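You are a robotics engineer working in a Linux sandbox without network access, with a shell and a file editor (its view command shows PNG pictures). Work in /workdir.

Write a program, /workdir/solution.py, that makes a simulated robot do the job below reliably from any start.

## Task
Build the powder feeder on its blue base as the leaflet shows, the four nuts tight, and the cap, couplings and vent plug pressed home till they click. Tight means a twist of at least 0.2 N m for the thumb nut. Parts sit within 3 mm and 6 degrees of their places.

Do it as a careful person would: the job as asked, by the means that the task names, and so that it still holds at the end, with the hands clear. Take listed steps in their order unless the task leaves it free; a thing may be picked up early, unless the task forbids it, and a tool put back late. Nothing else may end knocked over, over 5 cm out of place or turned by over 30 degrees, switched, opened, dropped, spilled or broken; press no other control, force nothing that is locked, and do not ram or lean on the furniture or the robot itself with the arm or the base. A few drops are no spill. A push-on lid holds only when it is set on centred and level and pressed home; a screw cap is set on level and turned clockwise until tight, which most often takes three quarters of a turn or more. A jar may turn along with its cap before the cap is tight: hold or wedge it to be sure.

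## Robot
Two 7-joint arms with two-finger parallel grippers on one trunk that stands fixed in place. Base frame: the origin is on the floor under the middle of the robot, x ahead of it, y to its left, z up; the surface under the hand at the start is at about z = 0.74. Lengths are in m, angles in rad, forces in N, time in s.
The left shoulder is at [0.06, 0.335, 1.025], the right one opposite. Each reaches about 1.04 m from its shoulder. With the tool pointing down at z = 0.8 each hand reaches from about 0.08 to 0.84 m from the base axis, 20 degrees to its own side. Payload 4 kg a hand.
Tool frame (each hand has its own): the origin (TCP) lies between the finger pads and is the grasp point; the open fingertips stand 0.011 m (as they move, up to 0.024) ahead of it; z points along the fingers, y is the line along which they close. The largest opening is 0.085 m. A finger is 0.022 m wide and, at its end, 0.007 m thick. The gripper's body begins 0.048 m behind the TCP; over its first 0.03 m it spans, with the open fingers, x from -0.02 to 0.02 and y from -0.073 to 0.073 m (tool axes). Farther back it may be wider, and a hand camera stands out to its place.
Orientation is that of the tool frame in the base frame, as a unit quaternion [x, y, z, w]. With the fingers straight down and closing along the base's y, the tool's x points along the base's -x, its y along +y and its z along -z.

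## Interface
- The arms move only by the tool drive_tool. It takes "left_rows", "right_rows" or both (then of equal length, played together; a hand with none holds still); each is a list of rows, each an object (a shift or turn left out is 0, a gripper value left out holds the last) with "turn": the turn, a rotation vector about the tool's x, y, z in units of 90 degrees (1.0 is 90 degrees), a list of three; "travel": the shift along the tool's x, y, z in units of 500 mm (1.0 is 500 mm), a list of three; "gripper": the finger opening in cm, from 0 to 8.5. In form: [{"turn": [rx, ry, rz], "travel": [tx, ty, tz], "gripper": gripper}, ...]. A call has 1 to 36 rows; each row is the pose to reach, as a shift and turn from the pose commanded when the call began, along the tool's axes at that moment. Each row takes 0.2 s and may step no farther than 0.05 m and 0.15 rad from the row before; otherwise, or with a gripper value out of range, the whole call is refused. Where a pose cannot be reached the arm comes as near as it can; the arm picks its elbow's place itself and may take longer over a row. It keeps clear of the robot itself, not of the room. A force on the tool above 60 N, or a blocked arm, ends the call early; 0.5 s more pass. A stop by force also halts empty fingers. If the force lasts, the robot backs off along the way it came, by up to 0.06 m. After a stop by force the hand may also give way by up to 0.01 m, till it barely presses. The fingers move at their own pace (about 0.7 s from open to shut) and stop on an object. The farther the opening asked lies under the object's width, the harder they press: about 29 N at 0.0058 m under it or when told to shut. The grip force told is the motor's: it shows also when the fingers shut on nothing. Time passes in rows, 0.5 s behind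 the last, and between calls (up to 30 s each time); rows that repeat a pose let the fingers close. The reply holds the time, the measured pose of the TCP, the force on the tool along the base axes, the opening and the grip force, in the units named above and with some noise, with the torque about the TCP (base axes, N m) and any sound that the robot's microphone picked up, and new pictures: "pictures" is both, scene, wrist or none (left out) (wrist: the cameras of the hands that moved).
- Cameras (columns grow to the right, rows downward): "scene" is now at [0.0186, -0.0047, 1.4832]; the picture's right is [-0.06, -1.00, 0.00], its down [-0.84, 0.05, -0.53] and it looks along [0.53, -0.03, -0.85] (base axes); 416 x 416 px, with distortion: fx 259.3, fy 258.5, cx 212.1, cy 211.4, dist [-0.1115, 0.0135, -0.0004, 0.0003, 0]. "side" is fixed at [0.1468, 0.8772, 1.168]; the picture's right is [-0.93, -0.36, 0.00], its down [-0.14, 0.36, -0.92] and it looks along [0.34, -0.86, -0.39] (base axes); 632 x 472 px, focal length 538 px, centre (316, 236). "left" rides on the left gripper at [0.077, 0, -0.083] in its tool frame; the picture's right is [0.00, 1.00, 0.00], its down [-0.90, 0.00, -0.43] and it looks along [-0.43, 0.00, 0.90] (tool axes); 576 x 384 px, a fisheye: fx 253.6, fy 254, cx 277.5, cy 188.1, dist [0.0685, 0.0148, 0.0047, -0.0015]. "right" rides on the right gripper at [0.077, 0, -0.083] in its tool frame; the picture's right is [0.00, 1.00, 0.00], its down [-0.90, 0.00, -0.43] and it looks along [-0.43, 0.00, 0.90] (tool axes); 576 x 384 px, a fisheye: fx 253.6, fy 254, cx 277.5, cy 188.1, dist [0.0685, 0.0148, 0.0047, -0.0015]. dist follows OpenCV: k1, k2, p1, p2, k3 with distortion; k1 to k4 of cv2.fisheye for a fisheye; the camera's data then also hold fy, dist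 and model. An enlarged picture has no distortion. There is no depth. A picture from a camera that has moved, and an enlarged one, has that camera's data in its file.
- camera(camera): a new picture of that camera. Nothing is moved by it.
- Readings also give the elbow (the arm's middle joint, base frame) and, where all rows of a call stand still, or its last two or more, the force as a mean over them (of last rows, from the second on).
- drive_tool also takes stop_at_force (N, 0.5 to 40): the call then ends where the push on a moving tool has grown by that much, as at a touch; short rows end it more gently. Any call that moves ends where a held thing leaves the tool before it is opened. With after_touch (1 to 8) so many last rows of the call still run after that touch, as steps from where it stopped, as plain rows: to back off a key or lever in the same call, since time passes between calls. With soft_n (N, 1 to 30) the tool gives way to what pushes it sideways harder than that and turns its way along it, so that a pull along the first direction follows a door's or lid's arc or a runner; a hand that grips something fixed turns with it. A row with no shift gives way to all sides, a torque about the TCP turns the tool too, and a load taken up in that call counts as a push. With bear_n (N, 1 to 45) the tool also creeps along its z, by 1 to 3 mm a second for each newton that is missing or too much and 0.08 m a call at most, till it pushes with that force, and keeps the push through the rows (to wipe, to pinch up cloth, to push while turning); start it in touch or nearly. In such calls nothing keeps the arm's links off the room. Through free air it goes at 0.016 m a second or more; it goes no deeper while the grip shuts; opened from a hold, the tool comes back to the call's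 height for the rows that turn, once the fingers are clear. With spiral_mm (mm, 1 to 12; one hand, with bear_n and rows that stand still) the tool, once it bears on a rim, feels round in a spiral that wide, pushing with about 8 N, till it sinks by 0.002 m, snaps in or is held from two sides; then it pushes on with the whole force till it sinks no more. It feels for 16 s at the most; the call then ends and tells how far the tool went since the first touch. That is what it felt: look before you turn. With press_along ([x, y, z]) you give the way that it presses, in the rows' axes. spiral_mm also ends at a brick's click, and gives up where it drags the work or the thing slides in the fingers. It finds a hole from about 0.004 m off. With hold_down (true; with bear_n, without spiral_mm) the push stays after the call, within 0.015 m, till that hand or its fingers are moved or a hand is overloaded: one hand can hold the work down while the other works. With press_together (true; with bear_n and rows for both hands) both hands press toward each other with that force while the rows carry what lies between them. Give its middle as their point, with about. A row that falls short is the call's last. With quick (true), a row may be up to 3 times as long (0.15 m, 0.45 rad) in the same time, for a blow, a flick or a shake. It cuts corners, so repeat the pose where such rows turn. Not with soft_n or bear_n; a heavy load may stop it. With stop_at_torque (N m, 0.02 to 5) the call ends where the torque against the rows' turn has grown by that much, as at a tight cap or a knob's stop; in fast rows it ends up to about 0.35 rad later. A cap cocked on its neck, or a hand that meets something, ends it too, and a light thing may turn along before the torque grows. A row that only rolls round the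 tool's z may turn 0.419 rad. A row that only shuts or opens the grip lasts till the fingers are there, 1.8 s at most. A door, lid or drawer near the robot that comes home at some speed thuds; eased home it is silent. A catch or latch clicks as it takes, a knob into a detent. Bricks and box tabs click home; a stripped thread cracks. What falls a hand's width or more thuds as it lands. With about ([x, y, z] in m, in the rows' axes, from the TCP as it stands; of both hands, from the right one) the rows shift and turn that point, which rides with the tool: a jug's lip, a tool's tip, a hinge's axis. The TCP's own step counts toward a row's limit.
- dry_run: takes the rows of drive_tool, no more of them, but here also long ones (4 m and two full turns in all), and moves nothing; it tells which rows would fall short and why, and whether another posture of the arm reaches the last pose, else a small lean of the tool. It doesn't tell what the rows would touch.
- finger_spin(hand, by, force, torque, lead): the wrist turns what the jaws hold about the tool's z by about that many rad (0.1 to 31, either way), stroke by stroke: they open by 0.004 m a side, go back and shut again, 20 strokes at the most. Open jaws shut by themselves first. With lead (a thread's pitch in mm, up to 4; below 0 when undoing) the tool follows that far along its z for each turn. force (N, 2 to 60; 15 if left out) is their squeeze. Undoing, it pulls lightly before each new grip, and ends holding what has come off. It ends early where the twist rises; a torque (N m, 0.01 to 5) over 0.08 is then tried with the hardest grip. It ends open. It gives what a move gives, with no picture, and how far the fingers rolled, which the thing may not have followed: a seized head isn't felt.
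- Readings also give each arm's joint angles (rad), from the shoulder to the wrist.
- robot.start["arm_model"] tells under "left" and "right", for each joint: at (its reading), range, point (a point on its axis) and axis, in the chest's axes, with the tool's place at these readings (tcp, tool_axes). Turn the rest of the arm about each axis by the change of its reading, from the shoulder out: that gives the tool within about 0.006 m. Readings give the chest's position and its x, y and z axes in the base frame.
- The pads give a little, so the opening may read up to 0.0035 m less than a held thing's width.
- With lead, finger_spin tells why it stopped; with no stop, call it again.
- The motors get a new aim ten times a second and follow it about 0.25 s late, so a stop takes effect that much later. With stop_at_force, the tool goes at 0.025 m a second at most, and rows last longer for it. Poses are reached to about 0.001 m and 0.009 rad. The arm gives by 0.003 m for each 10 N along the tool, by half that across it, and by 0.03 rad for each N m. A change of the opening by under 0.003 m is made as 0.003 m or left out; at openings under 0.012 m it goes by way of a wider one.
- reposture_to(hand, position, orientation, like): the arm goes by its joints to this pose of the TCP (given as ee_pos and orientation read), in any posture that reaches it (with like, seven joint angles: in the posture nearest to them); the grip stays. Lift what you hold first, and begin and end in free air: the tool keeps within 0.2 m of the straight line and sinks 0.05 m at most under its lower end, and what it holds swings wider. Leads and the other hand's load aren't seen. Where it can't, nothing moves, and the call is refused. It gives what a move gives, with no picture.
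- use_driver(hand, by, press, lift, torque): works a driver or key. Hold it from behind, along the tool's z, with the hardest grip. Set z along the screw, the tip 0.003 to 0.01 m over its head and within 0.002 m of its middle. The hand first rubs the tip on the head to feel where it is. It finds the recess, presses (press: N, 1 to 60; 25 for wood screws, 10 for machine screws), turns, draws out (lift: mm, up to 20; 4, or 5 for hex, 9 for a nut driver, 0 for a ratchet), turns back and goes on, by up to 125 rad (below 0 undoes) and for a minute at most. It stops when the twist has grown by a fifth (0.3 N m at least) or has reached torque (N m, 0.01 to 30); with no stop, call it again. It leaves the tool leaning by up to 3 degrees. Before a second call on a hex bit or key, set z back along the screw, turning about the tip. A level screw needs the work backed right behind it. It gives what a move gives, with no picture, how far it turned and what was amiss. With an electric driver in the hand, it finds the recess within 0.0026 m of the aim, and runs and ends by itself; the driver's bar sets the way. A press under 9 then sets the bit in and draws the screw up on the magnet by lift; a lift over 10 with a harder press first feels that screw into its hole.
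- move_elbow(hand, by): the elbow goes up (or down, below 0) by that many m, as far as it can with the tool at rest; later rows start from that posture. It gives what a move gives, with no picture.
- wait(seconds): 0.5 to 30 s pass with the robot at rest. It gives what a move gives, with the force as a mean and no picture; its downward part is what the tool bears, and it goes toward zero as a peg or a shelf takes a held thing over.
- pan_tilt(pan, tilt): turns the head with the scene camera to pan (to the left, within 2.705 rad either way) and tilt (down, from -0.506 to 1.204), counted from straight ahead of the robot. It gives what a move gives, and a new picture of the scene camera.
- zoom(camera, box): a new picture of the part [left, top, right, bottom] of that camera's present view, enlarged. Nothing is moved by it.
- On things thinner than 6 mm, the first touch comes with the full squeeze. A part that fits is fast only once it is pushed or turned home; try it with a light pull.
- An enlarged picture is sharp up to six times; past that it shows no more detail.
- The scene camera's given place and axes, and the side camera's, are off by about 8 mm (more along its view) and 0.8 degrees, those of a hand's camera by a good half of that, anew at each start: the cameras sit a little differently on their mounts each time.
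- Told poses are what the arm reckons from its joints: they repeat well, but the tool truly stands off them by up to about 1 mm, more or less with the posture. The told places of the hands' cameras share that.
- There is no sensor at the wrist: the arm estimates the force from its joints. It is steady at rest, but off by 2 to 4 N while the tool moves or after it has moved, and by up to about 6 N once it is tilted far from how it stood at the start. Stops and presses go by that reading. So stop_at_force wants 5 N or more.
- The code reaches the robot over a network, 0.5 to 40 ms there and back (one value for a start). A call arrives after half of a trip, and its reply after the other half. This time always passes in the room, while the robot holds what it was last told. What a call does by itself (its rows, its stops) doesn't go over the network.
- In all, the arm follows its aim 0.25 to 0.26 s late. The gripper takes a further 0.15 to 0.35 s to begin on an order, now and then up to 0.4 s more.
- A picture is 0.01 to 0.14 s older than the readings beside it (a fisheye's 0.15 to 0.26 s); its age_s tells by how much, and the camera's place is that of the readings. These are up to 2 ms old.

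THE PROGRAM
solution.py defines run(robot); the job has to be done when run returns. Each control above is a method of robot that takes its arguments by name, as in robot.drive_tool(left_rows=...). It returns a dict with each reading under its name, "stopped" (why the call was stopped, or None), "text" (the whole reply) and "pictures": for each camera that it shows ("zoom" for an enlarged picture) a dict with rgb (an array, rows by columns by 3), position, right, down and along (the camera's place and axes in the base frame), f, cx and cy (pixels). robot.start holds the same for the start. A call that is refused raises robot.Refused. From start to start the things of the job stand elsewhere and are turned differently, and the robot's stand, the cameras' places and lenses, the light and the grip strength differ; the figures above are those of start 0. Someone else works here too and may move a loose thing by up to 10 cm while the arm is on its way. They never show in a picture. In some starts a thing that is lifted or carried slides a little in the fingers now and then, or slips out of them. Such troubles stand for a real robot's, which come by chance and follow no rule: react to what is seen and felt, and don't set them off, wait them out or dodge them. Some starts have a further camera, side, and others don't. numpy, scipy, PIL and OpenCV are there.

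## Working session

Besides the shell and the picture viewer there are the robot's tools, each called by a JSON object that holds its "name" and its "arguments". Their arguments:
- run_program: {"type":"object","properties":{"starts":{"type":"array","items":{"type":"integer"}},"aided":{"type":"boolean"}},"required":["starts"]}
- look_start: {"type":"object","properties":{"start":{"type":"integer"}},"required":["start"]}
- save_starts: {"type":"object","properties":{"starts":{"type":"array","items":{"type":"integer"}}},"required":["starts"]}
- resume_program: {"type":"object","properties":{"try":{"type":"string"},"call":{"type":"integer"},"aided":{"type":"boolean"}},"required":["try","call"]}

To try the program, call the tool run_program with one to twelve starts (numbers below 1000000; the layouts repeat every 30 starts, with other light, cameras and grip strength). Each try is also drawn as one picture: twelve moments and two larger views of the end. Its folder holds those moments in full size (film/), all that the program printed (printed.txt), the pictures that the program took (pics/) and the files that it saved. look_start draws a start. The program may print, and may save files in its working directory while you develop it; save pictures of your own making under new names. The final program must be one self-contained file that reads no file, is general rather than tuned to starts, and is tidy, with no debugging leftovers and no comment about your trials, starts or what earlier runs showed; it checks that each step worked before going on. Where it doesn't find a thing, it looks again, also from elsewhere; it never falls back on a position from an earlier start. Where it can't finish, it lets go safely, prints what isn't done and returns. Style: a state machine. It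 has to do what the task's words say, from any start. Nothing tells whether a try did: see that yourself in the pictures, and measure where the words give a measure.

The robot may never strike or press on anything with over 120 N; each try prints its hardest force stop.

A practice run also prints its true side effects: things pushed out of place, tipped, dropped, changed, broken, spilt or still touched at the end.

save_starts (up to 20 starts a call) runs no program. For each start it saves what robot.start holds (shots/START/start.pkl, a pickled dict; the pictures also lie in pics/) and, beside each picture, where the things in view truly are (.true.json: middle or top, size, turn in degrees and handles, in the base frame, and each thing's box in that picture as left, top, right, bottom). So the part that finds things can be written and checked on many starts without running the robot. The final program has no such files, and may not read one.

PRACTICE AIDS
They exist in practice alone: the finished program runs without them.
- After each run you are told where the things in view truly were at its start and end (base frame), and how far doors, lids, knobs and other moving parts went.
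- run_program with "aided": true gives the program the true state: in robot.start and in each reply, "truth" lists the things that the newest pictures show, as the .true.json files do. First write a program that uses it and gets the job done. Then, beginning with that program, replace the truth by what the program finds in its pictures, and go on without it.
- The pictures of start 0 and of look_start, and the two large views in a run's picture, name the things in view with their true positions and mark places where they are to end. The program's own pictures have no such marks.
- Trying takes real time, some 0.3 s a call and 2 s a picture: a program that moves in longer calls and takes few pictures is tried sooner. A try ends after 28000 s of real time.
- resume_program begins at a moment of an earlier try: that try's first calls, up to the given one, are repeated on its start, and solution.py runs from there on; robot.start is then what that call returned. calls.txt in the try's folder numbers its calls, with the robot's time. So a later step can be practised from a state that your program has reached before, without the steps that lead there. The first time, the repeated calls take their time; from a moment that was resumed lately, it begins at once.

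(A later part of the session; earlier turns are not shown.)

```bash
cd /workdir && cat src/10_geometry* src/20_models* 
```

```text
"""Assembles the powder feeder on its blue base.

Lengths are in mm and poses are 4x4 matrices in the robot's base frame. Parts are
found and measured by fitting their edge models to pictures of the hand cameras.
"""
import enum
import functools
import itertools
import math
from dataclasses import dataclass, field, replace

import cv2
import numpy as np
from scipy import ndimage
from scipy.spatial.transform import Rotation

# ---------------------------------------------------------------------------
# Geometry
# ---------------------------------------------------------------------------

X, Y, Z = np.eye(3)
DEG = math.pi / 180


def unit(v):
    v = np.asarray(v, float)
    return v / (np.linalg.norm(v, axis=-1, keepdims=True) + 1e-12)


def dot(a, b):
    return np.sum(a * b, axis=-1)


def frame(position=(0, 0, 0), axes=None):
    pose = np.eye(4)
    pose[:3, 3] = position
    if axes is not None:
        pose[:3, :3] = axes
    return pose


def shift(x=0.0, y=0.0, z=0.0):
    return frame((x, y, z))


def turn(vector):
    return frame(axes=cv2.Rodrigues(np.asarray(vector, float))[0])


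def turn_z(angle):
    return turn(Z * angle)


def turn_y(angle):
    return turn(Y * angle)


def rotvec(pose):
    return Rotation.from_matrix(pose[:3, :3]).as_rotvec()


def inverse(pose):
    back = pose[:3, :3].T
    return frame(-back @ pose[:3, 3], back)


def apply(pose, points):
    return np.asarray(points, float) @ pose[:3, :3].T + pose[:3, 3]


def place(pose):
    return pose[:3, 3].copy()


def heading(pose):
    return math.atan2(pose[1, 0], pose[0, 0])


def bearing(angle):
    return np.array([math.cos(angle), math.sin(angle), 0.0])


def wrap(angle, period=2 * math.pi):
    return (angle + period / 2) % period - period / 2


def angle_between(a, b):
    return math.acos(float(np.clip(unit(a) @ unit(b), -1, 1)))


def swing(a, b):
    """The shortest turn that takes direction a to direction b."""
    return turn(unit(np.cross(a, b)) * angle_between(a, b))


def level(position, yaw=0.0):
    return frame(position) @ turn_z(yaw)


def raised(pose, height):
    return shift(z=height) @ pose


def apart(a, b):
    """How far two poses differ; a turn counts as 100 mm to the radian."""
    change = inverse(a) @ b
    return np.linalg.norm(place(change)) + 100 * np.linalg.norm(rotvec(change))


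# ---------------------------------------------------------------------------
# Solids and their edges
# ---------------------------------------------------------------------------


def circle(centre, radius, step, fewest=24):
    count = int(np.clip(2 * math.pi * radius / step, fewest, 200))
    a = (np.arange(count) + 0.5) * 2 * math.pi / count
    cos, sin, zero = np.cos(a), np.sin(a), np.zeros(count)
    return centre + radius * np.stack([cos, sin, zero], 1), np.stack([-sin, cos, zero], 1)


def segment(a, b, step):
    length = np.linalg.norm(b - a)
    count = int(np.clip(length / step, 1, 60))
    t = (np.arange(count)[:, None] + 0.75) / (count + 0.5)
    return a + t * (b - a), np.tile((b - a) / length, (count, 1))


class Lathe:
    """A solid of revolution. Its (radius, height) profile runs upward on the outside."""

    def __init__(self, profile, paint, at=(0, 0, 0), axes=None, clear=False):
        self.profile = np.array(profile, float)
        self.paint, self.clear = paint, clear
        self.pose = frame(at, axes)
        self.back = inverse(self.pose)
        self.faces = [(a, b) for a, b in zip(self.profile, np.roll(self.profile, -1, 0))
                      if a[0] > 0 or b[0] > 0]

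    def edges(self, eye, step):
        eye = apply(self.back, eye)
        found = [circle(Z * z, r, step) for r, z in self.profile if r > 0]
        for (r0, z0), (r1, z1) in self.faces:
            if z1 - z0 < 2:
                continue
            cos = (r0 + (r1 - r0) / (z1 - z0) * (eye[2] - z0)) / (math.hypot(*eye[:2]) + 1e-9)
            if abs(cos) < 0.97:
                for side in (-1, 1):
                    out = bearing(math.atan2(eye[1], eye[0]) + side * math.acos(cos))
                    found.append(segment((r0 + 0.02) * out + z0 * Z, (r1 + 0.02) * out + z1 * Z, step))
        return [(apply(self.pose, p), t @ self.pose[:3, :3].T) for p, t in found]

    def surface(self, step):
        rings = [circle(Z * z, r, step, fewest=3)[0] for a, b in self.faces
                 for r, z in np.linspace(a, b, math.ceil(np.linalg.norm(b - a) / step), endpoint=False)]
        return apply(self.pose, np.vstack(rings))

    def hit(self, eye, rays):
        """How many ray lengths from the eye each ray first meets the solid."""
        eye, rays = apply(self.back, eye), rays @ self.back[:3, :3].T
        first = np.full(len(rays), np.inf)
        flat = rays[:, 0] ** 2 + rays[:, 1] ** 2
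        mixed = rays[:, :2] @ eye[:2]
        off = eye[:2] @ eye[:2]
        with np.errstate(all="ignore"):
            for (r0, z0), (r1, z1) in self.faces:
                if z0 == z1:
                    t = (z0 - eye[2]) / rays[:, 2]
                    square = off + 2 * t * mixed + t * t * flat
                    inside = (square >= min(r0, r1) ** 2) & (square <= max(r0, r1) ** 2)
                    first = np.where(inside & (t > 0) & (t < first), t, first)
                    continue
                slope = (r1 - r0) / (z1 - z0)
                r, growth = r0 + slope * (eye[2] - z0), slope * rays[:, 2]
                a, b = flat - growth ** 2, mixed - r * growth
                root = np.sqrt(b * b - a * (off - r * r))
                for t in ((-b - root) / a, (-b + root) / a):
                    z = eye[2] + t * rays[:, 2]
                    inside = (z >= min(z0, z1)) & (z <= max(z0, z1))
                    first = np.where(inside & (t > 0) & (t < first), t, first)
        return first

    def distance(self, points):
        """Distance of points from the solid, below 0 inside it."""
        p = apply(self.back, points)
        q = np.stack([np.hypot(p[:, 0], p[:, 1]), p[:, 2]], 1)
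        nearest = np.full(len(q), np.inf)
        inside = np.zeros(len(q), bool)
        for a, b in self.faces:
            t = np.clip((q - a) @ (b - a) / ((b - a) @ (b - a)), 0, 1)
            nearest = np.minimum(nearest, np.linalg.norm(q - a - t[:, None] * (b - a), axis=1))
            if a[1] != b[1]:
                r = a[0] + (q[:, 1] - a[1]) * (b[0] - a[0]) / (b[1] - a[1])
                inside ^= ((a[1] > q[:, 1]) != (b[1] > q[:, 1])) & (q[:, 0] < r)
        return np.where(inside, -nearest, nearest)


class Block:
    """A box with x, y and z ranges; its edges are rounded by the given radius."""

    clear = False

    def __init__(self, x, y, z, paint, rounding=0.0):
        self.low, self.high = np.array([x, y, z], float).T
        self.paint, self.rounding = paint, rounding

    def edges(self, eye, step):
        found = []
        for along in range(3):
            i, j = (along + 1) % 3, (along + 2) % 3
            for si, sj in itertools.product((-1, 1), repeat=2):
                a = self.low + self.rounding
                a[i] = (self.high if si > 0 else self.low)[i] - si * self.rounding
                a[j] = (self.high if sj > 0 else self.low)[j] - sj * self.rounding
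                toward = np.array([si * (eye - a)[i], sj * (eye - a)[j]])
                if toward.max() <= 0:
                    continue
                normal = unit([1, 1] if toward.min() > 0 else np.abs(toward[::-1]))
                a[i] += si * normal[0] * self.rounding
                a[j] += sj * normal[1] * self.rounding
                b = a.copy()
                b[along] = self.high[along] - self.rounding
                found.append(segment(a, b, step))
        return found

    def surface(self, step):
        ticks = [np.linspace(a, b, math.ceil((b - a) / step) + 1) for a, b in zip(self.low, self.high)]
        points = np.stack(np.meshgrid(*ticks), -1).reshape(-1, 3)
        return points[self.distance(points) > -0.01]

    def hit(self, eye, rays):
        with np.errstate(all="ignore"):
            a = (self.low + self.rounding - eye) / rays
            b = (self.high - self.rounding - eye) / rays
        enter, leave = np.minimum(a, b).max(1), np.maximum(a, b).min(1)
        return np.where((enter < leave) & (enter > 0), enter, np.inf)

    def distance(self, points):
        out = np.maximum(self.low - points, points - self.high)
        return np.linalg.norm(np.maximum(out, 0), axis=1) + np.minimum(out.max(1), 0)


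class Model:
    """A rigid thing: solids, and the circles (x, y, z, r) and rectangles on their tops."""

    def __init__(self, solids, circles=(), slots=()):
        self.solids, self.circles, self.slots = solids, circles, slots
        self.corners = np.vstack([p for s in solids for side in (-1, 1)
                                  for p, _ in s.edges(side * np.full(3, 1e4), 2.0)])
        self.low, self.high = self.corners.min(0), self.corners.max(0)
        self.middle = (self.low + self.high) / 2
        self.radius = np.linalg.norm(self.corners - self.middle, axis=1).max()

    def skin(self):
        """Points all over the surface, and the paint at each."""
        step = np.clip(self.radius / 10, 2.5, 6)
        patches = [solid.surface(step) for solid in self.solids]
        paints = np.repeat([solid.paint for solid in self.solids], [len(patch) for patch in patches])
        return np.vstack(patches), paints

    def edges(self, eye, step):
        """Points on the edges, their directions and the number of the edge of each."""
        found = [edge for solid in self.solids for edge in solid.edges(eye, step)]
        found += [circle(np.array(c[:3], float), c[3], step) for c in self.circles]
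        for x, y, z, width, length in self.slots:
            corners = np.array([x, y, z]) + np.array(
                [[-1, -1, 0], [1, -1, 0], [1, 1, 0], [-1, 1, 0]]) * [width / 2, length / 2, 0]
            found += [segment(a, b, step) for a, b in zip(corners, np.roll(corners, -1, 0))]
        numbers = np.concatenate([np.full(len(p), k) for k, (p, _) in enumerate(found)])
        return np.vstack([p for p, _ in found]), np.vstack([t for _, t in found]), numbers

    def hit(self, eye, rays):
        first = np.full(len(rays), np.inf)
        for solid in self.solids:
            if not solid.clear:
                first = np.minimum(first, solid.hit(eye, rays))
        return first

    def distance(self, points):
        return np.min([solid.distance(points) for solid in self.solids], axis=0)


def hidden(eye, points, things):
    """Which points the things, (model, pose) pairs, hide from the eye."""
    rays = points - eye
    length = np.linalg.norm(rays, axis=1)
    covered = np.zeros(len(points), bool)
    for model, pose in things:
        to_middle = apply(pose, model.middle) - eye
        along = rays @ to_middle / length
        near = ~covered & (to_middle @ to_middle - along ** 2 < model.radius ** 2)
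        if near.any():
            back = inverse(pose)
            first = model.hit(apply(back, eye), rays[near] @ back[:3, :3].T)
            covered[near] = (1 - first) * length[near] > 0.25
    return covered


# ---------------------------------------------------------------------------
# The feeder, its parts and the hand
# ---------------------------------------------------------------------------

TABLE_Z = 740.0
CORNERS = [(-54, -54), (54, 54), (54, -54), (-54, 54)]
STUD_TOP = 107.0


def lathe(paint, *profile, **options):
    return Model([Lathe(profile, paint, **options)])


CONNECTOR = lathe("black", (0, 70), (12.8, 70), (12.8, 106.3), (0, 106.3),
                  at=(0, 0, 15.7), axes=turn_y(90 * DEG)[:3, :3])
BASE = Model([
    Block((-72, 72), (-72, 72), (0, 30), "blue", rounding=3.0),
    Lathe([(0, 30), (52, 30), (52, 33), (50, 35), (0, 35)], "metal"),
    Lathe([(0, 35), (7, 35), (7, 43), (0, 43)], "metal"),
    Block((-4.8, 4.8), (-4.8, 4.8), (43, 61.6), "metal"),
    Lathe([(0, 63), (3, 63), (3, 71.5), (2, 73), (0, 73)], "metal"),
    *CONNECTOR.solids,
    *[Lathe([(0, 30), (3.95, 30), (3.95, 106), (3, STUD_TOP), (0, STUD_TOP)], "metal", at=(x, y, 0))
      for x, y in CORNERS]])

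RACK_TOP = 23.5
RACK = Model([Block((-55, 55), (-115, 115), (0, RACK_TOP), "slate")],
             circles=[(-32, -68, RACK_TOP, 4.3), (-32, -14, RACK_TOP, 4.3), (-32, 40, RACK_TOP, 4.3),
                      (22, 78, RACK_TOP, 12.4), (22, 14, RACK_TOP, 5.6)],
             slots=[(22, -38, RACK_TOP, 22, 16), (22, -92, RACK_TOP, 22, 16)])

LEAFLET_WIDTH, LEAFLET_LEAN = 415.0, 35 * DEG
LEAFLET = Model([Block((0, 120), (-LEAFLET_WIDTH / 2, LEAFLET_WIDTH / 2), (0, 297), "white")])

GLIDE_RING = lathe("white", (7.5, 0), (22, 0), (22, 9.3), (21.3, 10), (8.2, 10), (7.5, 9.3))
DISC = Model([Lathe([(0, 0), (46, 0), (46, 6), (13.5, 6), (13.5, 18.3), (12.8, 19), (0, 19)], "metal")],
             circles=[(0, 0, 6, 33), (0, 0, 6, 39)], slots=[(0, 0, 19, 10.5, 10.5)])
CAP = lathe("red", (3, 0), (9, 0), (9, 12.9), (7.5, 14.4), (0, 14.4), (0, 10), (3, 10))
CHAMBER_RING = lathe("clear", (52.6, 0), (57.5, 0), (57.5, 52), (52.6, 52), clear=True)
COVER = Model([Block((-68, 68), (-68, 68), (0, 10), "metal"),
               Lathe([(12.4, 9.9), (20, 9.9), (20, 31.5), (19.5, 32), (13.9, 32), (12.4, 30.5)], "metal",
                     at=(0, 30, 0))],
              circles=[(x, y, 10, 4.6) for x, y in CORNERS]
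              + [(x, -44, 10, r) for x in (-17, 17) for r in (4.3, 5.45, 10.8)],
              slots=[(x, -4, 10, 15.9, 21.9) for x in (-36, 36)])
NUT = lathe("brass", (4.3, 0), (8, 0), (8, 3), (13.8, 3), (13.8, 15), (4.3, 15))
FUNNEL = lathe("metal", (5.6, 0), (11, 0), (12, 1), (12, 18), (19, 18), (29, 41), (29, 55.5), (28.5, 56),
               (26.5, 56), (25.5, 55), (25.5, 46), (21, 46), (5.6, 17.5))
STIRRER = lathe("brass", (0, 0), (4.2, 0), (5.2, 1), (5.2, 16), (13, 28), (6, 36), (6, 72), (5, 73), (0, 73))
SIGHT_TUBE = lathe("clear", (21, 0), (25, 0), (25, 56), (21, 56), clear=True)
SIEVE = lathe("orange", (0, 0), (19.5, 0), (20.5, 1), (20.5, 10), (26, 10), (26, 19.5), (25.5, 20),
              (18, 20), (17, 19), (17, 2), (0, 2))
LID = lathe("blue", (4.3, 0), (15.5, 0), (16.5, 1), (16.5, 8), (27.8, 8), (27.8, 19.2), (27, 20),
            (5.3, 20), (4.3, 19))
VENT_PLUG = lathe("black", (0, 0), (2.7, 0), (3.9, 1.8), (3.9, 9), (9, 9), (9, 20), (6, 23), (0, 23))


def shoe(paint):
    return Model([Block((-7.5, 7.5), (-10.5, 10.5), (0, 43), paint, rounding=0.8),
                  Block((-11, 11), (-14, 14), (41, 55), paint, rounding=1.2)])


def coupling(paint):
    return Model([Lathe([(0, 0), (2.8, 0), (3.9, 1.5), (3.9, 9), (0, 9)], "brass"),
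                  Lathe([(0, 9), (8, 9), (8, 23.1), (7, 24.1), (6, 24.1), (6, 27.1), (7.45, 27.1),
                         (7.45, 30.1), (0, 30.1)], paint)])


PAD_LENGTH, PAD_WIDTH, PAD_THICKNESS, PAD_CORNER = 37.0, 22.0, 6.65, 4.5
WIDEST = 85.0
WRIST_BEHIND = 309.5


def fingertip(opening):
    """How far the fingertips stand ahead of the tool's origin."""
    return math.sqrt(57.15 ** 2 - (opening / 2 - 5.8) ** 2) - 32.8


@functools.lru_cache(maxsize=64)
def hand_model(opening):
    """The hand and wrist in the tool's frame; the first six solids are the fingers."""
    tip, half = fingertip(opening), opening / 2

    def pair(width, inner, outer, back, front):
        return [Block((-width / 2, width / 2), sorted((side * (half + inner), side * (half + outer))),
                      (tip - back, tip - front), "black") for side in (-1, 1)]

    return Model([*pair(PAD_WIDTH, 0, PAD_THICKNESS, PAD_LENGTH, 0),
                  *pair(16, PAD_THICKNESS, 13.5, 40, 6),
                  *pair(36, 0.5, 31, 60, 38),
                  Block((-20, 20), (-73, 73), (-95, min(tip - 54, -44)), "black"),
                  Block((63, 99), (-16, 16), (-114, -79), "black"),
                  Block((36, 70), (-8, 8), (-124, -100), "black"),
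                  Block((-56, -30), (-20, 20), (-118, -78), "black"),
                  Block((30, 76), (-48, 48), (-162, -136), "white"),
                  Lathe([(0, -WRIST_BEHIND - 45), (50, -WRIST_BEHIND - 45), (50, -230), (39, -190),
                         (39, -92), (0, -92)], "white")])


def finger_shadow(opening):
    """What the fingers hide from the hand's camera."""
    return Model(hand_model(round(opening, 1)).solids[:6])


class PadEdges:
    """The edges of the two pads that the hand's camera sees best."""

    clear = True

    def __init__(self, opening):
        tip, x = fingertip(opening), PAD_WIDTH / 2
        back, front = tip - PAD_LENGTH, tip - PAD_CORNER - 0.5
        self.lines = []
        for side in (-1, 1):
            inner, outer = side * opening / 2, side * (opening / 2 + PAD_THICKNESS)
            self.lines += [((x, inner, back), (x, inner, front)), ((x, outer, back), (x, outer, front)),
                           ((x, inner, back), (x, outer, back)),
                           ((x - 1.1, inner, tip - 1.4), (x - 1.1, outer, tip - 1.4)),
                           ((-x, inner, back + 12), (-x, inner, front)),
                           ((5 - x, inner, tip), (x - 5, inner, tip))]

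    def edges(self, eye, step):
        return [segment(np.array(a), np.array(b), step) for a, b in self.lines]
```

```bash
cd /workdir && cat src/25_parts*
```

```text
# ---------------------------------------------------------------------------
# How the parts rest and how they are held
# ---------------------------------------------------------------------------


@dataclass(frozen=True)
class Grip:
    """A line along which the fingers may close on a part.

    It runs through the point (0, offset, height) along the part's y axis, turned by spin.
    The fingertips stay above floor. A rough grip is only good for shifting the part on the table.
    """

    width: float
    height: float
    floor: float
    offset: float = 0.0
    spin: float = 0.0
    rough: bool = False


def all_round(width, height, floor, offset=0.0):
    return tuple(Grip(width, height, floor, offset, spin * DEG) for spin in range(0, 360, 15))


@dataclass(frozen=True, eq=False)
class Kind:
    """A kind of thing. It fits its place in so many turns about its axis; 0 stands for any.

    leans are the angles from upright at which it can also rest; sockets are its places in the rack.
    """

    name: str
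    model: Model
    paint: str
    turns: int = 0
    grips: tuple = ()
    leans: tuple = ()
    sockets: tuple = ()

    @property
    def tippy(self):
        """Whether it needs a socket to stand safely."""
        return bool(self.sockets)

    def rests(self):
        """Its poses on a level surface through the origin, the upright one first."""
        found = []
        for lean in (0, *self.leans):
            for spin in [grip.spin for grip in self.grips] if lean % 180 and self.turns else (0,):
                pose = turn_y(lean * DEG) @ turn_z(-spin)
                found.append(frame(-apply(pose, self.model.middle) * [1, 1, 0]
                                   - Z * apply(pose, self.model.corners)[:, 2].min()) @ pose)
        return found


def rack_socket(x, y, depth):
    return shift(x, y, RACK_TOP - depth)


STEM_SOCKETS = tuple(rack_socket(-32, y, 9) for y in (-68, -14, 40))
COVER_GRIPS = tuple(Grip(40, 22, 12, 30, spin * DEG, rough=spin != 0) for spin in range(-45, 46, 15))
SHOE_GRIPS = (Grip(28, 48.5, 43), Grip(22, 48.5, 43, spin=90 * DEG))

KINDS = {kind.name: kind for kind in [
    Kind("rack", RACK, "slate", 1),
    Kind("base", BASE, "blue", 1),
    Kind("cover", COVER, "metal", 1, COVER_GRIPS),
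    Kind("disc", DISC, "metal", 4, all_round(27, 13, 7.5)),
    Kind("chamber ring", CHAMBER_RING, "clear", 0, all_round(5.4, 40, 28, offset=55.1)),
    Kind("lid", LID, "blue", 0, all_round(56, 14.5, 9.5), (90, 180)),
    Kind("sieve", SIEVE, "orange", 0, all_round(52, 15.5, 11.5), (90, 180)),
    Kind("funnel", FUNNEL, "metal", 0, all_round(58, 49, 40), (67, 180), (rack_socket(22, 78, 18),)),
    Kind("glide ring", GLIDE_RING, "white", 0, all_round(44, 5.5, 1.5), (90,)),
    Kind("sight tube", SIGHT_TUBE, "clear", 0, all_round(50, 43, 30), (90,)),
    Kind("white shoe", shoe("white"), "white", 2, SHOE_GRIPS, (85, 180)),
    Kind("black shoe", shoe("black"), "black", 2, SHOE_GRIPS, (85, 180)),
    Kind("stirrer", STIRRER, "brass", 0, all_round(12, 66, 58), (74, 99), (rack_socket(22, 14, 16),)),
    Kind("green coupling", coupling("green"), "green", 0, all_round(16, 19, 11.5), (90, 180), STEM_SOCKETS),
    Kind("yellow coupling", coupling("yellow"), "yellow", 0, all_round(16, 19, 11.5), (90, 180), STEM_SOCKETS),
    Kind("nut", NUT, "brass", 0, all_round(27.6, 8.5, 3), (90, 180)),
    Kind("cap", CAP, "red", 0, all_round(18, 7.5, 2), (90, 180)),
    Kind("vent plug", VENT_PLUG, "black", 0, all_round(18, 15.5, 11), (90, 180), STEM_SOCKETS)]}
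```

```bash
cd /workdir && cat src/30_vision*
```

```text
# ---------------------------------------------------------------------------
# Pictures and model fitting
# ---------------------------------------------------------------------------

TOLD_MOUNT = frame((77.0, 0.0, -83.0), [[0, -1, 0], [1, 0, 0], [0, 0, 1]]) @ turn(-X * 25.5 * DEG)
EDGE_BINS = 8

# Each paint's tint against that of the table, and how far it may stray.
PAINTS = {
    "wood": ((0.0, 0.0, -0.1), (0.08, 0.11, 0.6)),
    "blue": ((-0.55, 0.8, -0.45), (0.35, 0.33, 1.0)),
    "green": ((-0.9, -0.15, -0.15), (0.45, 0.3, 1.0)),
    "red": ((0.7, 0.1, -0.7), (0.4, 0.3, 1.0)),
    "orange": ((0.35, -0.4, -0.3), (0.2, 0.35, 1.0)),
    "yellow": ((-0.02, -0.75, 0.0), (0.17, 0.45, 0.8)),
    "brass": ((0.04, -0.5, -0.2), (0.2, 0.36, 1.1)),
    "white": ((-0.17, 0.28, 0.25), (0.14, 0.19, 0.6)),
    "metal": ((-0.19, 0.32, 0.0), (0.14, 0.18, 1.0)),
    "slate": ((-0.22, 0.38, -0.7), (0.15, 0.2, 0.6)),
    "black": ((-0.12, 0.24, -1.2), (0.2, 0.28, 0.7)),
    "clear": ((-0.11, 0.17, 0.0), (0.11, 0.15, 0.5)),
}
SHINY = ("brass", "metal", "white", "clear")


def sample(image, uv):
    """Bilinear values of an image at pixel positions of any shape."""
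    flat = uv.reshape(-1, 2).astype(np.float32) - 0.5
    padded = np.zeros((-(-len(flat) // 512) * 512, 2), np.float32)
    padded[:len(flat)] = flat
    values = cv2.remap(image, padded.reshape(-1, 512, 2), None, cv2.INTER_LINEAR,
                       borderMode=cv2.BORDER_CONSTANT)
    return values.reshape(len(padded), -1)[:len(flat)].reshape(uv.shape[:-1] + image.shape[2:])


def likeness(tints, paint):
    """How much tints look like a paint, from 0 to 1."""
    middle, spread = np.array(PAINTS[paint], np.float32)
    alike = 1 / (1 + (((tints[..., :3] - middle) / spread) ** 2).sum(-1) ** 3)
    return np.maximum(alike, tints[..., 3]) if paint in SHINY else alike


class View:
    """A picture, its camera's pose, and the things that rode with the camera."""

    def __init__(self, picture, mount=TOLD_MOUNT, riders=(), wood=None):
        self.rgb = np.ascontiguousarray(picture["rgb"])
        self.focal = np.array([picture["f"], picture.get("fy", picture["f"])])
        self.centre = np.array([picture["cx"], picture["cy"]])
        self.size = np.array(self.rgb.shape[1::-1])
        self.lens = picture["dist"] if picture.get("model") == "fisheye" else None
        axes = np.array([picture["right"], picture["down"], picture["along"]]).T
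        told = frame(1000 * np.array(picture["position"]), Rotation.from_matrix(axes).as_matrix())
        self.tool = told @ inverse(TOLD_MOUNT)
        self.riders = [(model, self.tool @ pose) for model, pose in riders]
        self.wood = wood
        self.set_mount(mount)

    def set_mount(self, mount):
        self.pose = self.tool @ mount
        self.back, self.eye = inverse(self.pose), place(self.pose)

    def image_of(self, local):
        """Pixels of points given in the camera's frame."""
        if self.lens is None:
            return self.centre + self.focal * local[..., :2] / np.maximum(local[..., 2:], 1e-3)
        radius = np.linalg.norm(local[..., :2], axis=-1, keepdims=True) + 1e-9
        angle = np.arctan2(radius, local[..., 2:])
        bent = angle * (1 + sum(k * angle ** (2 * i + 2) for i, k in enumerate(self.lens)))
        return self.centre + self.focal * local[..., :2] / radius * bent

    def project(self, points):
        return self.image_of(apply(self.back, points))

    def rays(self, uv):
        local = (np.asarray(uv, float) - self.centre) / self.focal
        return np.concatenate([local, np.ones_like(local[..., :1])], -1) @ self.pose[:3, :3].T

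    def on_level(self, uv, z):
        rays = self.rays(uv)
        return self.eye + rays * (z - self.eye[2]) / rays[..., 2:]

    def contains(self, uv, margin=3):
        return np.all((uv > margin) & (uv < self.size - margin), axis=-1)

    def scale(self, point):
        """Pixels per mm at a point."""
        return self.focal[0] / max(apply(self.back, point)[2], 1.0)

    def shows(self, points, others=()):
        """Which points lie in the picture with nothing known before them."""
        seen = self.contains(self.project(points))
        seen[seen] = ~hidden(self.eye, points[seen], [*others, *self.riders])
        return seen

    def tints(self):
        """At a third of the size: logs of red over green, blue over green and green; and glare."""
        small = cv2.resize(self.rgb, tuple(self.size // 3), interpolation=cv2.INTER_AREA)
        red, green, blue = np.moveaxis(np.log(small + np.float32(8)), 2, 0)
        return np.dstack([red - green, blue - green, green, small[..., :2].min(2) > 238])

    def tint_at(self, points):
        """The tints that the picture has at these points, against that of the table."""
        return sample(self.tints, np.clip(self.project(points), 2, self.size - 2) / 3) - self.wood

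    @functools.lru_cache(maxsize=8)
    def gradients(self):
        """Gradients along u and v of brightness and colour, in 1/32 of the picture's grain."""
        log = np.log(self.rgb.astype(np.float32) + 30)
        red, green, blue = np.moveaxis(log, 2, 0)
        along_u, along_v = [], []
        for plane, blur in (((red + green + blue) / 3, 0.9), ((red - blue) / 2, 1.2),
                            (green - (red + blue) / 2, 1.2)):
            plane = cv2.GaussianBlur(plane, (0, 0), blur)
            du, dv = cv2.Scharr(plane, -1, 1, 0), cv2.Scharr(plane, -1, 0, 1)
            grain = max(0.75 * (np.median(np.abs(du[::5, ::5])) + np.median(np.abs(dv[::5, ::5]))), 0.038)
            along_u.append((32 / grain * du).astype(np.int16))
            along_v.append((32 / grain * dv).astype(np.int16))
        return cv2.merge(along_u), cv2.merge(along_v)

    def ridges(self):
        """The weight of the sharp edge at each pixel and the direction across it, both in bytes."""
        gu, gv = (g.astype(np.float32) / 32 for g in self.gradients())
        uu, vv, uv = (np.einsum("ijk,ijk->ij", a, b) for a, b in ((gu, gu), (gv, gv), (gu, gv)))
        angle = 0.5 * np.arctan2(2 * uv, uu - vv)
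        strength = np.sqrt((uu + vv + np.hypot(uu - vv, 2 * uv)) / 2)
        v, u = np.nonzero(strength > 1.5)
        at, across = np.stack([u, v], 1) + 0.5, np.stack([np.cos(angle[v, u]), np.sin(angle[v, u])], 1)
        weight = np.zeros(strength.shape, np.uint8)
        if len(at):
            near, far = ([sample(strength, at + side * gap * across) for side in (-1, 1)] for gap in (1, 3))
            here = strength[v, u]
            weight[v, u] = 255 * (here >= np.maximum(*near)) * edge_weight(here - np.minimum(*far))
        return weight, (angle % math.pi * 255.9 / math.pi).astype(np.uint8)

    @functools.lru_cache(maxsize=8)
    def edge_maps(self, blur):
        """For each edge direction, how close each pixel is to a sharp edge of that direction."""
        weight, angle = self.ridges
        disc = cv2.getStructuringElement(cv2.MORPH_ELLIPSE, (2 * blur + 1,) * 2)
        width = 256 // EDGE_BINS
        along = [np.abs((angle - np.uint8(k * width)).view(np.int8).astype(np.int16)) < 0.85 * width
                 for k in range(EDGE_BINS)]
        return np.array([cv2.GaussianBlur(cv2.dilate(weight * mask, disc), (0, 0), 0.6 * blur) for mask in along])


def edge_weight(strength):
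    """0 for grain, near 1 for a plain edge."""
    excess = np.maximum(strength - 1.5, 0)
    return excess / (excess + 2.5)


class Outline:
    """The points on a model's edges that a view shows, with the edges' normals in the picture."""

    def __init__(self, view, model, pose, others=(), spacing=5.0):
        self.view = view
        self.scale = view.scale(apply(pose, model.middle))
        local, tangents, numbers = model.edges(apply(inverse(pose), view.eye), spacing / self.scale)
        points = apply(pose, local)
        uv = view.project(points)
        keep = np.flatnonzero(view.shows(points, [(model, pose), *others]))
        along = view.project(points[keep] + 0.1 * tangents[keep] @ pose[:3, :3].T) - uv[keep]
        clear = np.linalg.norm(along, axis=1) > 0.012 * self.scale
        keep, along = keep[clear], unit(along[clear])
        self.local, self.points, self.uv, self.numbers = local[keep], points[keep], uv[keep], numbers[keep]
        self.along, self.normals = along, along[:, ::-1] * [1, -1]

    def __len__(self):
        return len(self.uv)

    def offsets(self, reach):
        """Offset in pixels from each point to the likeliest edge within reach, and its weight."""
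        steps = np.arange(-math.ceil(reach) - 3, math.ceil(reach) + 3.1, 0.5)
        uv = (self.uv[:, None, None] + steps[None, :, None, None] * self.normals[:, None, None]
              + np.array([-2.0, 0, 2.0])[None, None, :, None] * self.along[:, None, None])
        gu, gv = (sample(g, uv).mean(2) / 32 for g in self.view.gradients())
        profile = np.linalg.norm(gu * self.normals[:, None, :1] + gv * self.normals[:, None, 1:], axis=2)
        mid, before, after = profile[:, 6:-6], profile[:, 5:-7], profile[:, 7:-5]
        sharp = edge_weight(mid - np.minimum(profile[:, :-12], profile[:, 12:]))
        sharp *= (mid >= before) & (mid > after)
        where = steps[6:-6] + 0.25 * (after - before) / np.maximum(2 * mid - before - after, 1e-6)
        best = np.argmax(sharp * np.exp(-2 * (steps[6:-6] / reach) ** 2), axis=1)
        rows = np.arange(len(best))
        weight = sharp[rows, best]
        return np.where(weight > 0, where[rows, best], 0), weight

    def slopes(self, origin):
        """Pixels along the normals for a shift of the points and for a turn about the origin."""
        moved = np.stack([self.view.project(self.points + 0.01 * axis) - self.uv for axis in (X, Y, Z)], 1)
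        by_shift = np.einsum("nij,nj->ni", moved, self.normals) / 0.01
        return np.hstack([by_shift, np.cross(self.points - origin, by_shift)])


def moved(pose, six):
    """A pose shifted and turned about its own origin, along the axes of the base frame."""
    return frame(place(pose) + six[:3], turn(six[3:])[:3, :3] @ pose[:3, :3])


def agreement(outline, tolerance=0.25):
    """The share of an outline that lies on edges of the picture."""
    if len(outline) < 8:
        return 0.0
    reach = max(1.2, tolerance * outline.scale)
    offsets, weights = outline.offsets(2 * reach)
    return float(np.mean(np.minimum(2 * weights, 1) * np.exp(-0.5 * (offsets / reach) ** 2)))


def scan(model, poses, views, grid, step, others=()):
    """Edge score of each pose (rows) moved by each shift of the grid (columns)."""
    scores = np.zeros((len(poses), len(grid)))
    for k, pose in enumerate(poses):
        count = 0
        for view in views:
            outline = Outline(view, model, pose, others, spacing=max(4.0, view.scale(place(pose)) * step))
            if len(outline) < 8:
                continue
            maps = view.edge_maps(int(np.clip(round(0.6 * step * outline.scale), 1, 12)))
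            thin = slice(None, None, len(outline) // 250 + 1)
            normals = outline.normals[thin]
            bins = np.round(np.arctan2(normals[:, 1], normals[:, 0]) * EDGE_BINS / math.pi).astype(int)
            local = apply(view.back, outline.points[thin])[None] + (grid @ view.back[:3, :3].T)[:, None]
            u, v = np.moveaxis(np.clip(view.image_of(local), 0, view.size - 1).astype(int), 2, 0)
            scores[k] += maps[bins % EDGE_BINS, v, u].mean(1) * len(outline) ** 0.5
            count += len(outline) ** 0.5
        scores[k] /= 255 * max(count, 1)
    return scores


def lattice(reach, step, axes=(X, Y)):
    """Shifts on a grid along the axes, as far as reach (one number, or one for each axis)."""
    reach = np.broadcast_to(reach, len(axes))
    ticks = [np.arange(-(r // step), r // step + 1) * step for r in reach]
    return np.array(list(itertools.product(*ticks))) @ np.array(axes)


def polish(model, pose, views, spread, others=(), reaches=(1.2, 0.7, 0.4, 0.3), axes=None):
    """Fits a pose to the edges of the views.

    spread holds how far the pose may be off along and about each of the axes, 0 where it is known.
    """
    basis = np.kron(np.eye(2), np.eye(3) if axes is None else axes) * np.asarray(spread, float)
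    total = np.zeros(6)
    for reach in reaches:
        rows, offsets, weights = [], [], []
        for view in views:
            outline = Outline(view, model, pose, others)
            if len(outline):
                pixels = max(reach * outline.scale, 1.5)
                offset, weight = outline.offsets(pixels)
                rows.append(outline.slopes(place(pose)) @ basis / pixels)
                offsets.append(offset / pixels)
                weights.append(weight)
        if not rows:
            break
        change = robust_step(np.vstack(rows), np.concatenate(offsets), np.concatenate(weights), total)
        total += change
        pose = moved(pose, basis @ change)
    return pose


def robust_step(rows, offsets, weights, total):
    """Least squares that shrugs off wrong matches; total + result is held toward zero."""
    change = np.zeros(rows.shape[1])
    for width in (0.6, 0.45, 0.3, 0.25):
        w = weights / (1 + ((offsets - rows @ change) / width) ** 2) ** 2
        normal = rows.T @ (rows * w[:, None]) + np.eye(len(change))
        change = np.linalg.solve(normal, rows.T @ (w * offsets) - total)
    return change


def support(model, pose, views, others=()):
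    outlines = [Outline(view, model, pose, others) for view in views]
    count = sum(len(outline) for outline in outlines)
    return sum(agreement(outline) * len(outline) for outline in outlines) / max(count, 1)


def refit(model, pose, views, grid, spread, others=(), turns=((0, 0, 0),), axes=None):
    """Tries the shifts of a grid and the turns on a pose, and polishes the best outcome."""
    middle = frame(apply(pose, model.middle))
    poses = [middle @ turn(vector) @ inverse(middle) @ pose for vector in turns]
    scores = scan(model, poses, views, grid, 0.7, others) - 0.002 * np.linalg.norm(grid, axis=1)
    best, nudge = np.unravel_index(scores.argmax(), scores.shape)
    return polish(model, frame(grid[nudge]) @ poses[best], views, spread, others, axes=axes)


def wood_tint(views):
    """The tint of the table top in one camera's pictures."""
    tints = np.vstack([view.tints[::4, ::4].reshape(-1, 4) for view in views])
    wooden = (np.abs(tints[:, 0] - 0.25) < 0.18) & (np.abs(tints[:, 1] + 0.42) < 0.22) & (tints[:, 3] == 0)
    return np.median(tints[wooden], axis=0)


def paint_match(model, pose, views, others=()):
    """The share of a thing's visible surface that has the right colour."""
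    local, paints = model.skin
    points, matches = apply(pose, local), [np.zeros(1)]
    for view in views:
        seen = view.shows(points, [(model, pose), *others])
        matches += [likeness(view.tint_at(points[seen & (paints == paint)]), paint) for paint in set(paints[seen])]
    return float(np.concatenate(matches).mean())
```

```bash
cd /workdir && cat src/35_search*
```

```text
# ---------------------------------------------------------------------------
# Finding things on the table
# ---------------------------------------------------------------------------

CELL = 3.0
GROUND = np.stack(np.meshgrid(np.arange(90, 1200, CELL), np.arange(-870, 960, CELL), TABLE_Z,
                              indexing="ij"), -1)[:, :, 0].astype(np.float32)
PLAUSIBLE, LIKELY, CERTAIN = 0.38, 0.52, 0.7


def peaks(values, gap, least):
    """Indices of the local maxima of a map, gap cells apart at least."""
    size = 2 * int(gap) + 1
    tops = (values >= cv2.dilate(values, np.ones((size, size), np.uint8))) & (values > least)
    return [tuple(index) for index in np.argwhere(tops)]


def overlap(a, b):
    """Whether two shapes, (model, pose) pairs, would lie well inside each other."""
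    (small, small_pose), (large, large_pose) = sorted((a, b), key=lambda shape: shape[0].radius)
    relative = inverse(large_pose) @ small_pose
    if np.linalg.norm(apply(relative, small.middle) - large.middle) > small.radius + large.radius:
        return False
    return np.mean(large.distance(apply(relative, small.skin[0])) < -2.5) > 0.3


@dataclass(eq=False)
class Find:
    """A pose at which a station seems to show a thing, and how well, from 0 to 1."""

    kind: Kind
    pose: np.ndarray
    station: "Station"
    score: float

    @property
    def middle(self):
        return apply(self.pose, self.kind.model.middle)

    def claims(self, other):
        """Whether this find takes up the pixels that the other one rests on."""
        behind = other.station.along_sight(apply(other.pose, other.kind.model.skin[0]), 0.0)
        covered = hidden(other.station.eye, behind, [(self.kind.model, self.pose)])
        gap = np.linalg.norm(self.middle - other.middle)
        return covered.mean() > 0.4 or gap < 0.6 * min(self.kind.model.radius, other.kind.model.radius)


def best_find(finds):
    return max(finds, key=lambda find: find.score)


class Station:
    """The views from one place."""

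    def __init__(self, views):
        self.views, self.eye = views, views[0].eye

    def ground(self):
        """Which cells of the table's plane the views show, and their tints."""
        seen, tints = np.zeros(GROUND.shape[:2], bool), np.zeros((*GROUND.shape[:2], 4), np.float32)
        for view in self.views:
            shown = view.shows(GROUND.reshape(-1, 3)).reshape(seen.shape)
            tints[shown] = view.tint_at(GROUND[shown])
            seen |= shown
        return seen, tints

    def paint_map(self, paint, area=True):
        seen, tints = self.ground
        found = np.zeros(seen.shape, np.float32)
        found[seen & area] = likeness(tints[seen & area], paint)
        return found

    def along_sight(self, points, z):
        """Where the sight lines through the points are at the height z."""
        return self.eye + (points - self.eye) * (z - self.eye[2]) / (points[..., 2:] - self.eye[2])

    def floor_behind(self, point, known):
        """The height at which the sight line to a point of the table first meets something."""
        ray = point - self.eye
        hits = [model.hit(apply(inverse(pose), self.eye), ray[None] @ pose[:3, :3])[0] for model, pose in known]
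        return self.eye[2] + min([1.0, *hits]) * ray[2]

    def views_of(self, point, radius=0.0):
        return [view for view in self.views if view.contains(view.project(point), -radius * view.scale(point))]

    def share_shown(self, model, pose, known):
        points = apply(pose, model.skin[0][::3])
        return float(np.any([view.shows(points, known) for view in self.views], axis=0).mean())

    def judge(self, kind, pose, known):
        model = kind.model
        shown = self.share_shown(model, pose, known)
        if shown < 0.3 or any(overlap((model, pose), shape) for shape in known):
            return Find(kind, pose, self, 0.0)
        views = self.views_of(apply(pose, model.middle), model.radius)
        colour = min(1, 0.2 + 1.3 * paint_match(model, pose, views, known))
        usual = 1.0 if pose[2, 2] > -0.9 else 0.9
        return Find(kind, pose, self, support(model, pose, views, known) * colour * min(1, 0.4 + shown) * usual)

    def best_of(self, kind, poses, known, reach, keep=1):
        """Shifts and fits the poses, and gives the likeliest one."""
        model = kind.model
        views = self.views_of(apply(poses[0], model.middle), 0.7 * model.radius)
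        step = np.clip(model.radius / 14, 1.2, 6)
        grid = lattice(reach, step)
        scores = scan(model, poses, views, grid, step, known)
        fitted = [polish(model, frame(grid[scores[k].argmax()]) @ poses[k], views, (step, step, 0, 0, 0, 0.1),
                         known, reaches=(1.5 * step, 0.8 * step, 1.0, 0.5))
                  for k in np.argsort(-scores.max(1))[:keep]]
        return best_find([self.judge(kind, pose, known) for pose in fitted])

    def follow(self, kind, point, floor, known):
        """The best of the ways in which a thing may rest on the sight line through a point."""
        finds = []
        for rest in kind.rests:
            spot = self.along_sight(point, floor + apply(rest, kind.model.middle)[2]) * [1, 1, 0] + floor * Z
            span = 360 if abs(rest[2, 2]) < 0.99 else 360 // kind.turns if kind.turns else 1
            yaws = np.arange(0, span, 6 if kind.model.radius > 80 else 12) * DEG
            finds.append(self.best_of(kind, [level(spot, yaw) @ rest for yaw in yaws], known,
                                      0.45 * kind.model.radius + 3, keep=2))
            if finds[-1].score > CERTAIN:
                break
        return best_find(finds)


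def table_extent(stations):
    """The table top's least and greatest x and y."""
    wood = np.max([station.paint_map("wood") for station in stations], axis=0) > 0.5
    labels, _ = ndimage.label(ndimage.binary_opening(wood, iterations=2))
    wood = labels == np.bincount(labels[labels > 0]).argmax()
    rows, columns = (np.flatnonzero(count > 0.2 * count.max()) for count in (wood.sum(1), wood.sum(0)))
    return GROUND[rows[0], columns[0], :2], GROUND[rows[-1], columns[-1], :2]


def find_leaflet(stations):
    """The leaflet's pose, from the straight line on which its paper meets the table."""
    count = np.sum([station.ground[0] for station in stations], axis=0).astype(np.float32)
    wood, white, grey = (sum(station.paint_map(paint) for station in stations) / np.maximum(count, 1)
                         for paint in ("wood", "white", "metal"))
    paper, seen = np.maximum(white, grey), np.minimum(count, 1)
    offsets = np.stack(np.meshgrid(*[np.arange(-255, 256, CELL)] * 2, 0, indexing="ij"), -1)[:, :, 0]

    def mean(values, area):
        total, shown = (cv2.filter2D(image, -1, area / area.sum(), borderType=cv2.BORDER_CONSTANT)
                        for image in (values, seen))
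        return total / np.maximum(shown, 0.5)

    best, found = 0.4, None
    for yaw in np.arange(-21, 21.1, 1.5) * DEG:
        behind, aside = offsets @ bearing(yaw), np.abs(offsets @ bearing(yaw + 90 * DEG)) - LEAFLET_WIDTH / 2
        score = (mean(paper, (aside < 0) & (np.abs(behind - 8) < 8))
                 * mean(wood, (aside < 0) & (np.abs(behind + 8) < 8))
                 * mean(paper, (aside < 0) & (np.abs(behind - 80) < 60))
                 * (0.2 + mean(wood, (np.abs(aside - 20) < 15) & (np.abs(behind - 8) < 8))))
        if score.max() > best:
            best, spot = score.max(), GROUND[np.unravel_index(score.argmax(), score.shape)]
            found = level(spot, yaw) @ turn_y(LEAFLET_LEAN)
    return found


class Search:
    """Finds things in the views of some stations, beside or on top of the shapes that are known."""

    def __init__(self, stations, known, table):
        self.stations, self.known = stations, []
        self.bare = {station: station.ground[0] & table for station in stations}
        self.covered = {station: np.zeros_like(table) for station in stations}
        for shape in known:
            self.explain(shape)

    def explain(self, shape):
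        self.known.append(shape)
        for station, bare in self.bare.items():
            behind = hidden(station.eye, GROUND[bare], [shape])
            self.covered[station][bare] = behind & (shape[0] is not LEAFLET)
            bare[bare] = ~behind

    def clues(self, kind, station, on_top):
        """Strength and place, on the table's plane, of what might be such a thing."""
        radius = kind.model.radius
        area = (self.covered if on_top else self.bare)[station]
        blobs = cv2.GaussianBlur(station.paint_map(kind.paint, area), (0, 0), 0.4 * radius / CELL)
        found = [(blobs[index], GROUND[index]) for index in peaks(blobs, 0.5 * radius / CELL, 0.1)]
        if kind.paint == "clear" and not on_top:
            found += [clue for view in station.views for clue in self.rim_clues(kind, station, view)]
        return found

    @staticmethod
    def rim_clues(kind, station, view):
        """Clues from edges alone, for an upright thing that has hardly any colour."""
        middle = view.on_level(view.size / 2, TABLE_Z)
        grid = lattice(0.55 * view.size[0] / view.scale(middle), CELL)
        side = math.isqrt(len(grid))
        scores = scan(kind.model, [level(middle)], [view], grid, CELL).astype(np.float32).reshape(side, side)
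        middles = (middle + kind.model.middle + grid).reshape(side, side, 3)
        return [(3 * scores[index], station.along_sight(middles[index], TABLE_Z))
                for index in peaks(scores, 0.7 * kind.model.radius / CELL, 0.15)]

    def second_opinion(self, find):
        """The find with its score averaged over all the stations that show its place."""
        scores, weights = [], []
        for station in self.stations:
            shown = station.share_shown(find.kind.model, find.pose, self.known)
            if station is find.station or shown > 0.6:
                seen = find if station is find.station else station.best_of(find.kind, [find.pose], self.known, 5)
                scores.append(seen.score)
                weights.append(shown ** 2 + 0.01)
        return replace(find, score=float(np.average(scores, weights=weights)))

    def right_way_round(self, find):
        """The find in that quarter turn in which its marks are seen."""
        model = find.kind.model
        marks = CONNECTOR if model is BASE else model

        def evidence(pose):
            others = [(model, pose), *self.known]
            seen = [station.views_of(place(pose), model.radius) for station in self.stations]
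            return sum(support(marks, pose, views, others) * paint_match(marks, pose, views, others) for views in seen)

        pose = max((find.pose @ turn_z(k * 90 * DEG) for k in range(4)), key=evidence)
        return find.station.judge(find.kind, pose, self.known)

    def candidates(self, kind, places=(), wanted=1, floor=TABLE_Z):
        """Finds of one kind, at the given places and at the clues; with no floor, on top of other things."""
        finds = [station.best_of(kind, [pose], self.known, 3)
                 for pose in places for station in self.stations if station.views_of(place(pose))]
        clues = [(strength * unit(station.eye - point)[2], station, point)
                 for station in self.stations for strength, point in self.clues(kind, station, floor is None)]
        tries = 0
        for _, station, point in sorted(clues, key=lambda clue: -clue[0]):
            good = [find.middle for find in finds if find.score > CERTAIN]
            if len(good) >= wanted or tries >= 12 + 2 * wanted:
                break
            if all(np.linalg.norm(station.along_sight(point, middle[2]) - middle) > kind.model.radius
                   for middle in good):
                finds.append(station.follow(kind, point, floor or station.floor_behind(point, self.known),
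                                            self.known))
                tries += 1
        if finds and kind.turns == 1:
            finds = [self.right_way_round(best_find(finds))]
        return [self.second_opinion(find) for find in finds if find.score > PLAUSIBLE]


# ---------------------------------------------------------------------------
# What is known of the table
# ---------------------------------------------------------------------------


@dataclass(eq=False)
class Thing:
    """A thing and where it was last seen. The fitted ones are built on the base."""

    kind: Kind
    pose: np.ndarray = None
    lost: bool = True
    held: bool = False
    fitted: bool = False

    @property
    def shape(self):
        return self.kind.model, self.pose

    @property
    def middle(self):
        return apply(self.pose, self.kind.model.middle)

    @property
    def heights(self):
        """Its lowest and its highest z."""
        z = apply(self.pose, self.kind.model.corners)[:, 2]
        return z.min(), z.max()

    @property
    def upright(self):
        return self.pose[2, 2] > 0.9

    @property
    def yaw_play(self):
        """How far a fit may turn it about the vertical; not at all where that would not show."""
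        return 0.05 if self.kind.turns or abs(self.pose[2, 2]) < 0.9 else 0.0

    @property
    def loose(self):
        return bool(self.kind.grips) and not (self.lost or self.held or self.fitted)


class World:
    def __init__(self):
        self.things = [Thing(kind) for kind in KINDS.values() for _ in range(4 if kind.name == "nut" else 1)]
        self.rack, self.base, self.cover = self.named("rack"), self.named("base"), self.named("cover")
        self.base.fitted = True
        self.leaflet = None
        self.extent = GROUND[0, 0, :2], GROUND[-1, -1, :2]

    def named(self, name):
        return next(thing for thing in self.things if thing.kind.name == name)

    @property
    def table(self):
        """The cells of the table's plane that the table takes up."""
        return np.all((GROUND[..., :2] > self.extent[0]) & (GROUND[..., :2] < self.extent[1]), axis=2)

    def tokens(self):
        """The things that can be told by their looks: of the feeder, only its widest part."""
        token = self.cover if self.cover.fitted else self.base
        return [thing for thing in self.things if not thing.held and (thing is token or not thing.fitted)]

    def missing(self):
        return [thing for thing in self.tokens() if thing.lost]

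    def shapes(self, *but):
        found = [thing.shape for thing in self.things if not (thing.lost or thing.held or thing in but)]
        return found if self.leaflet is None else [*found, (LEAFLET, self.leaflet)]

    def cloud(self, *but):
        """Points on the surfaces of everything on the table."""
        return np.vstack([np.zeros((0, 3)), *(apply(pose, points) for model, pose in self.shapes(*but)
                                              for points in (model.skin[0], model.corners))])

    def joined(self, thing):
        return [other for other in self.things if other is thing or other.fitted and thing.fitted]

    def found(self, thing, pose):
        """Takes a new pose of a thing; what is built on the base moves as one."""
        change = np.eye(4) if thing.pose is None else pose @ inverse(thing.pose)
        for other in self.joined(thing):
            other.pose, other.lost = pose if other is thing else change @ other.pose, False

    def lose(self, thing):
        for other in self.joined(thing):
            other.lost = True

    def burden(self, thing):
        """A loose thing that lies on top of this one, or None."""
        return next((other for other in self.things if other.loose and other is not thing
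                     and other.heights[0] > thing.middle[2]
                     and np.linalg.norm((other.middle - thing.middle)[:2]) < thing.kind.model.radius), None)

    def fitted_at(self, kind, pose):
        return next((thing for thing in self.things if thing.kind is kind and thing.fitted
                     and np.linalg.norm(place(thing.pose) - place(pose)) < 20), None)

    def sockets(self, kind):
        return [] if self.rack.lost else [self.rack.pose @ socket for socket in kind.sockets]

    def review(self, station):
        """Takes those things for lost that a station should show well and does not."""
        for thing in self.tokens():
            if not thing.lost and station.share_shown(*thing.shape, self.shapes(*self.joined(thing))) > 0.9:
                if station.best_of(thing.kind, [thing.pose], self.shapes(thing), 5).score < 0.6 * PLAUSIBLE:
                    self.lose(thing)

    def find_missing(self, stations, least):
        """Looks for the large things in turn, for the small ones together, and last on top of other things."""
        search = Search(stations, self.shapes(), self.table)
        for thing in self.missing():
            if thing.kind.model.radius > 45:
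                floor = thing.pose[2, 3] if thing is self.cover and thing.fitted else TABLE_Z
                self.assign(search, search.candidates(thing.kind, floor=floor), least)
        kinds = [thing.kind for thing in self.missing() if thing.kind.model.radius <= 45]
        self.assign(search, [find for kind in dict.fromkeys(kinds)
                             for find in search.candidates(kind, self.sockets(kind), kinds.count(kind))], least)
        kinds = dict.fromkeys(thing.kind for thing in self.missing() if thing.kind.grips and not thing.fitted)
        self.assign(search, [find for kind in kinds for find in search.candidates(kind, floor=None)], least)

    def assign(self, search, finds, least):
        taken = []
        for find in sorted(finds, key=lambda find: -find.score):
            thing = next((thing for thing in self.missing() if thing.kind is find.kind), None)
            if thing and find.score > least and not any(other.claims(find) for other in taken):
                self.found(thing, find.pose)
                taken.append(find)
                search.explain(thing.shape)
```

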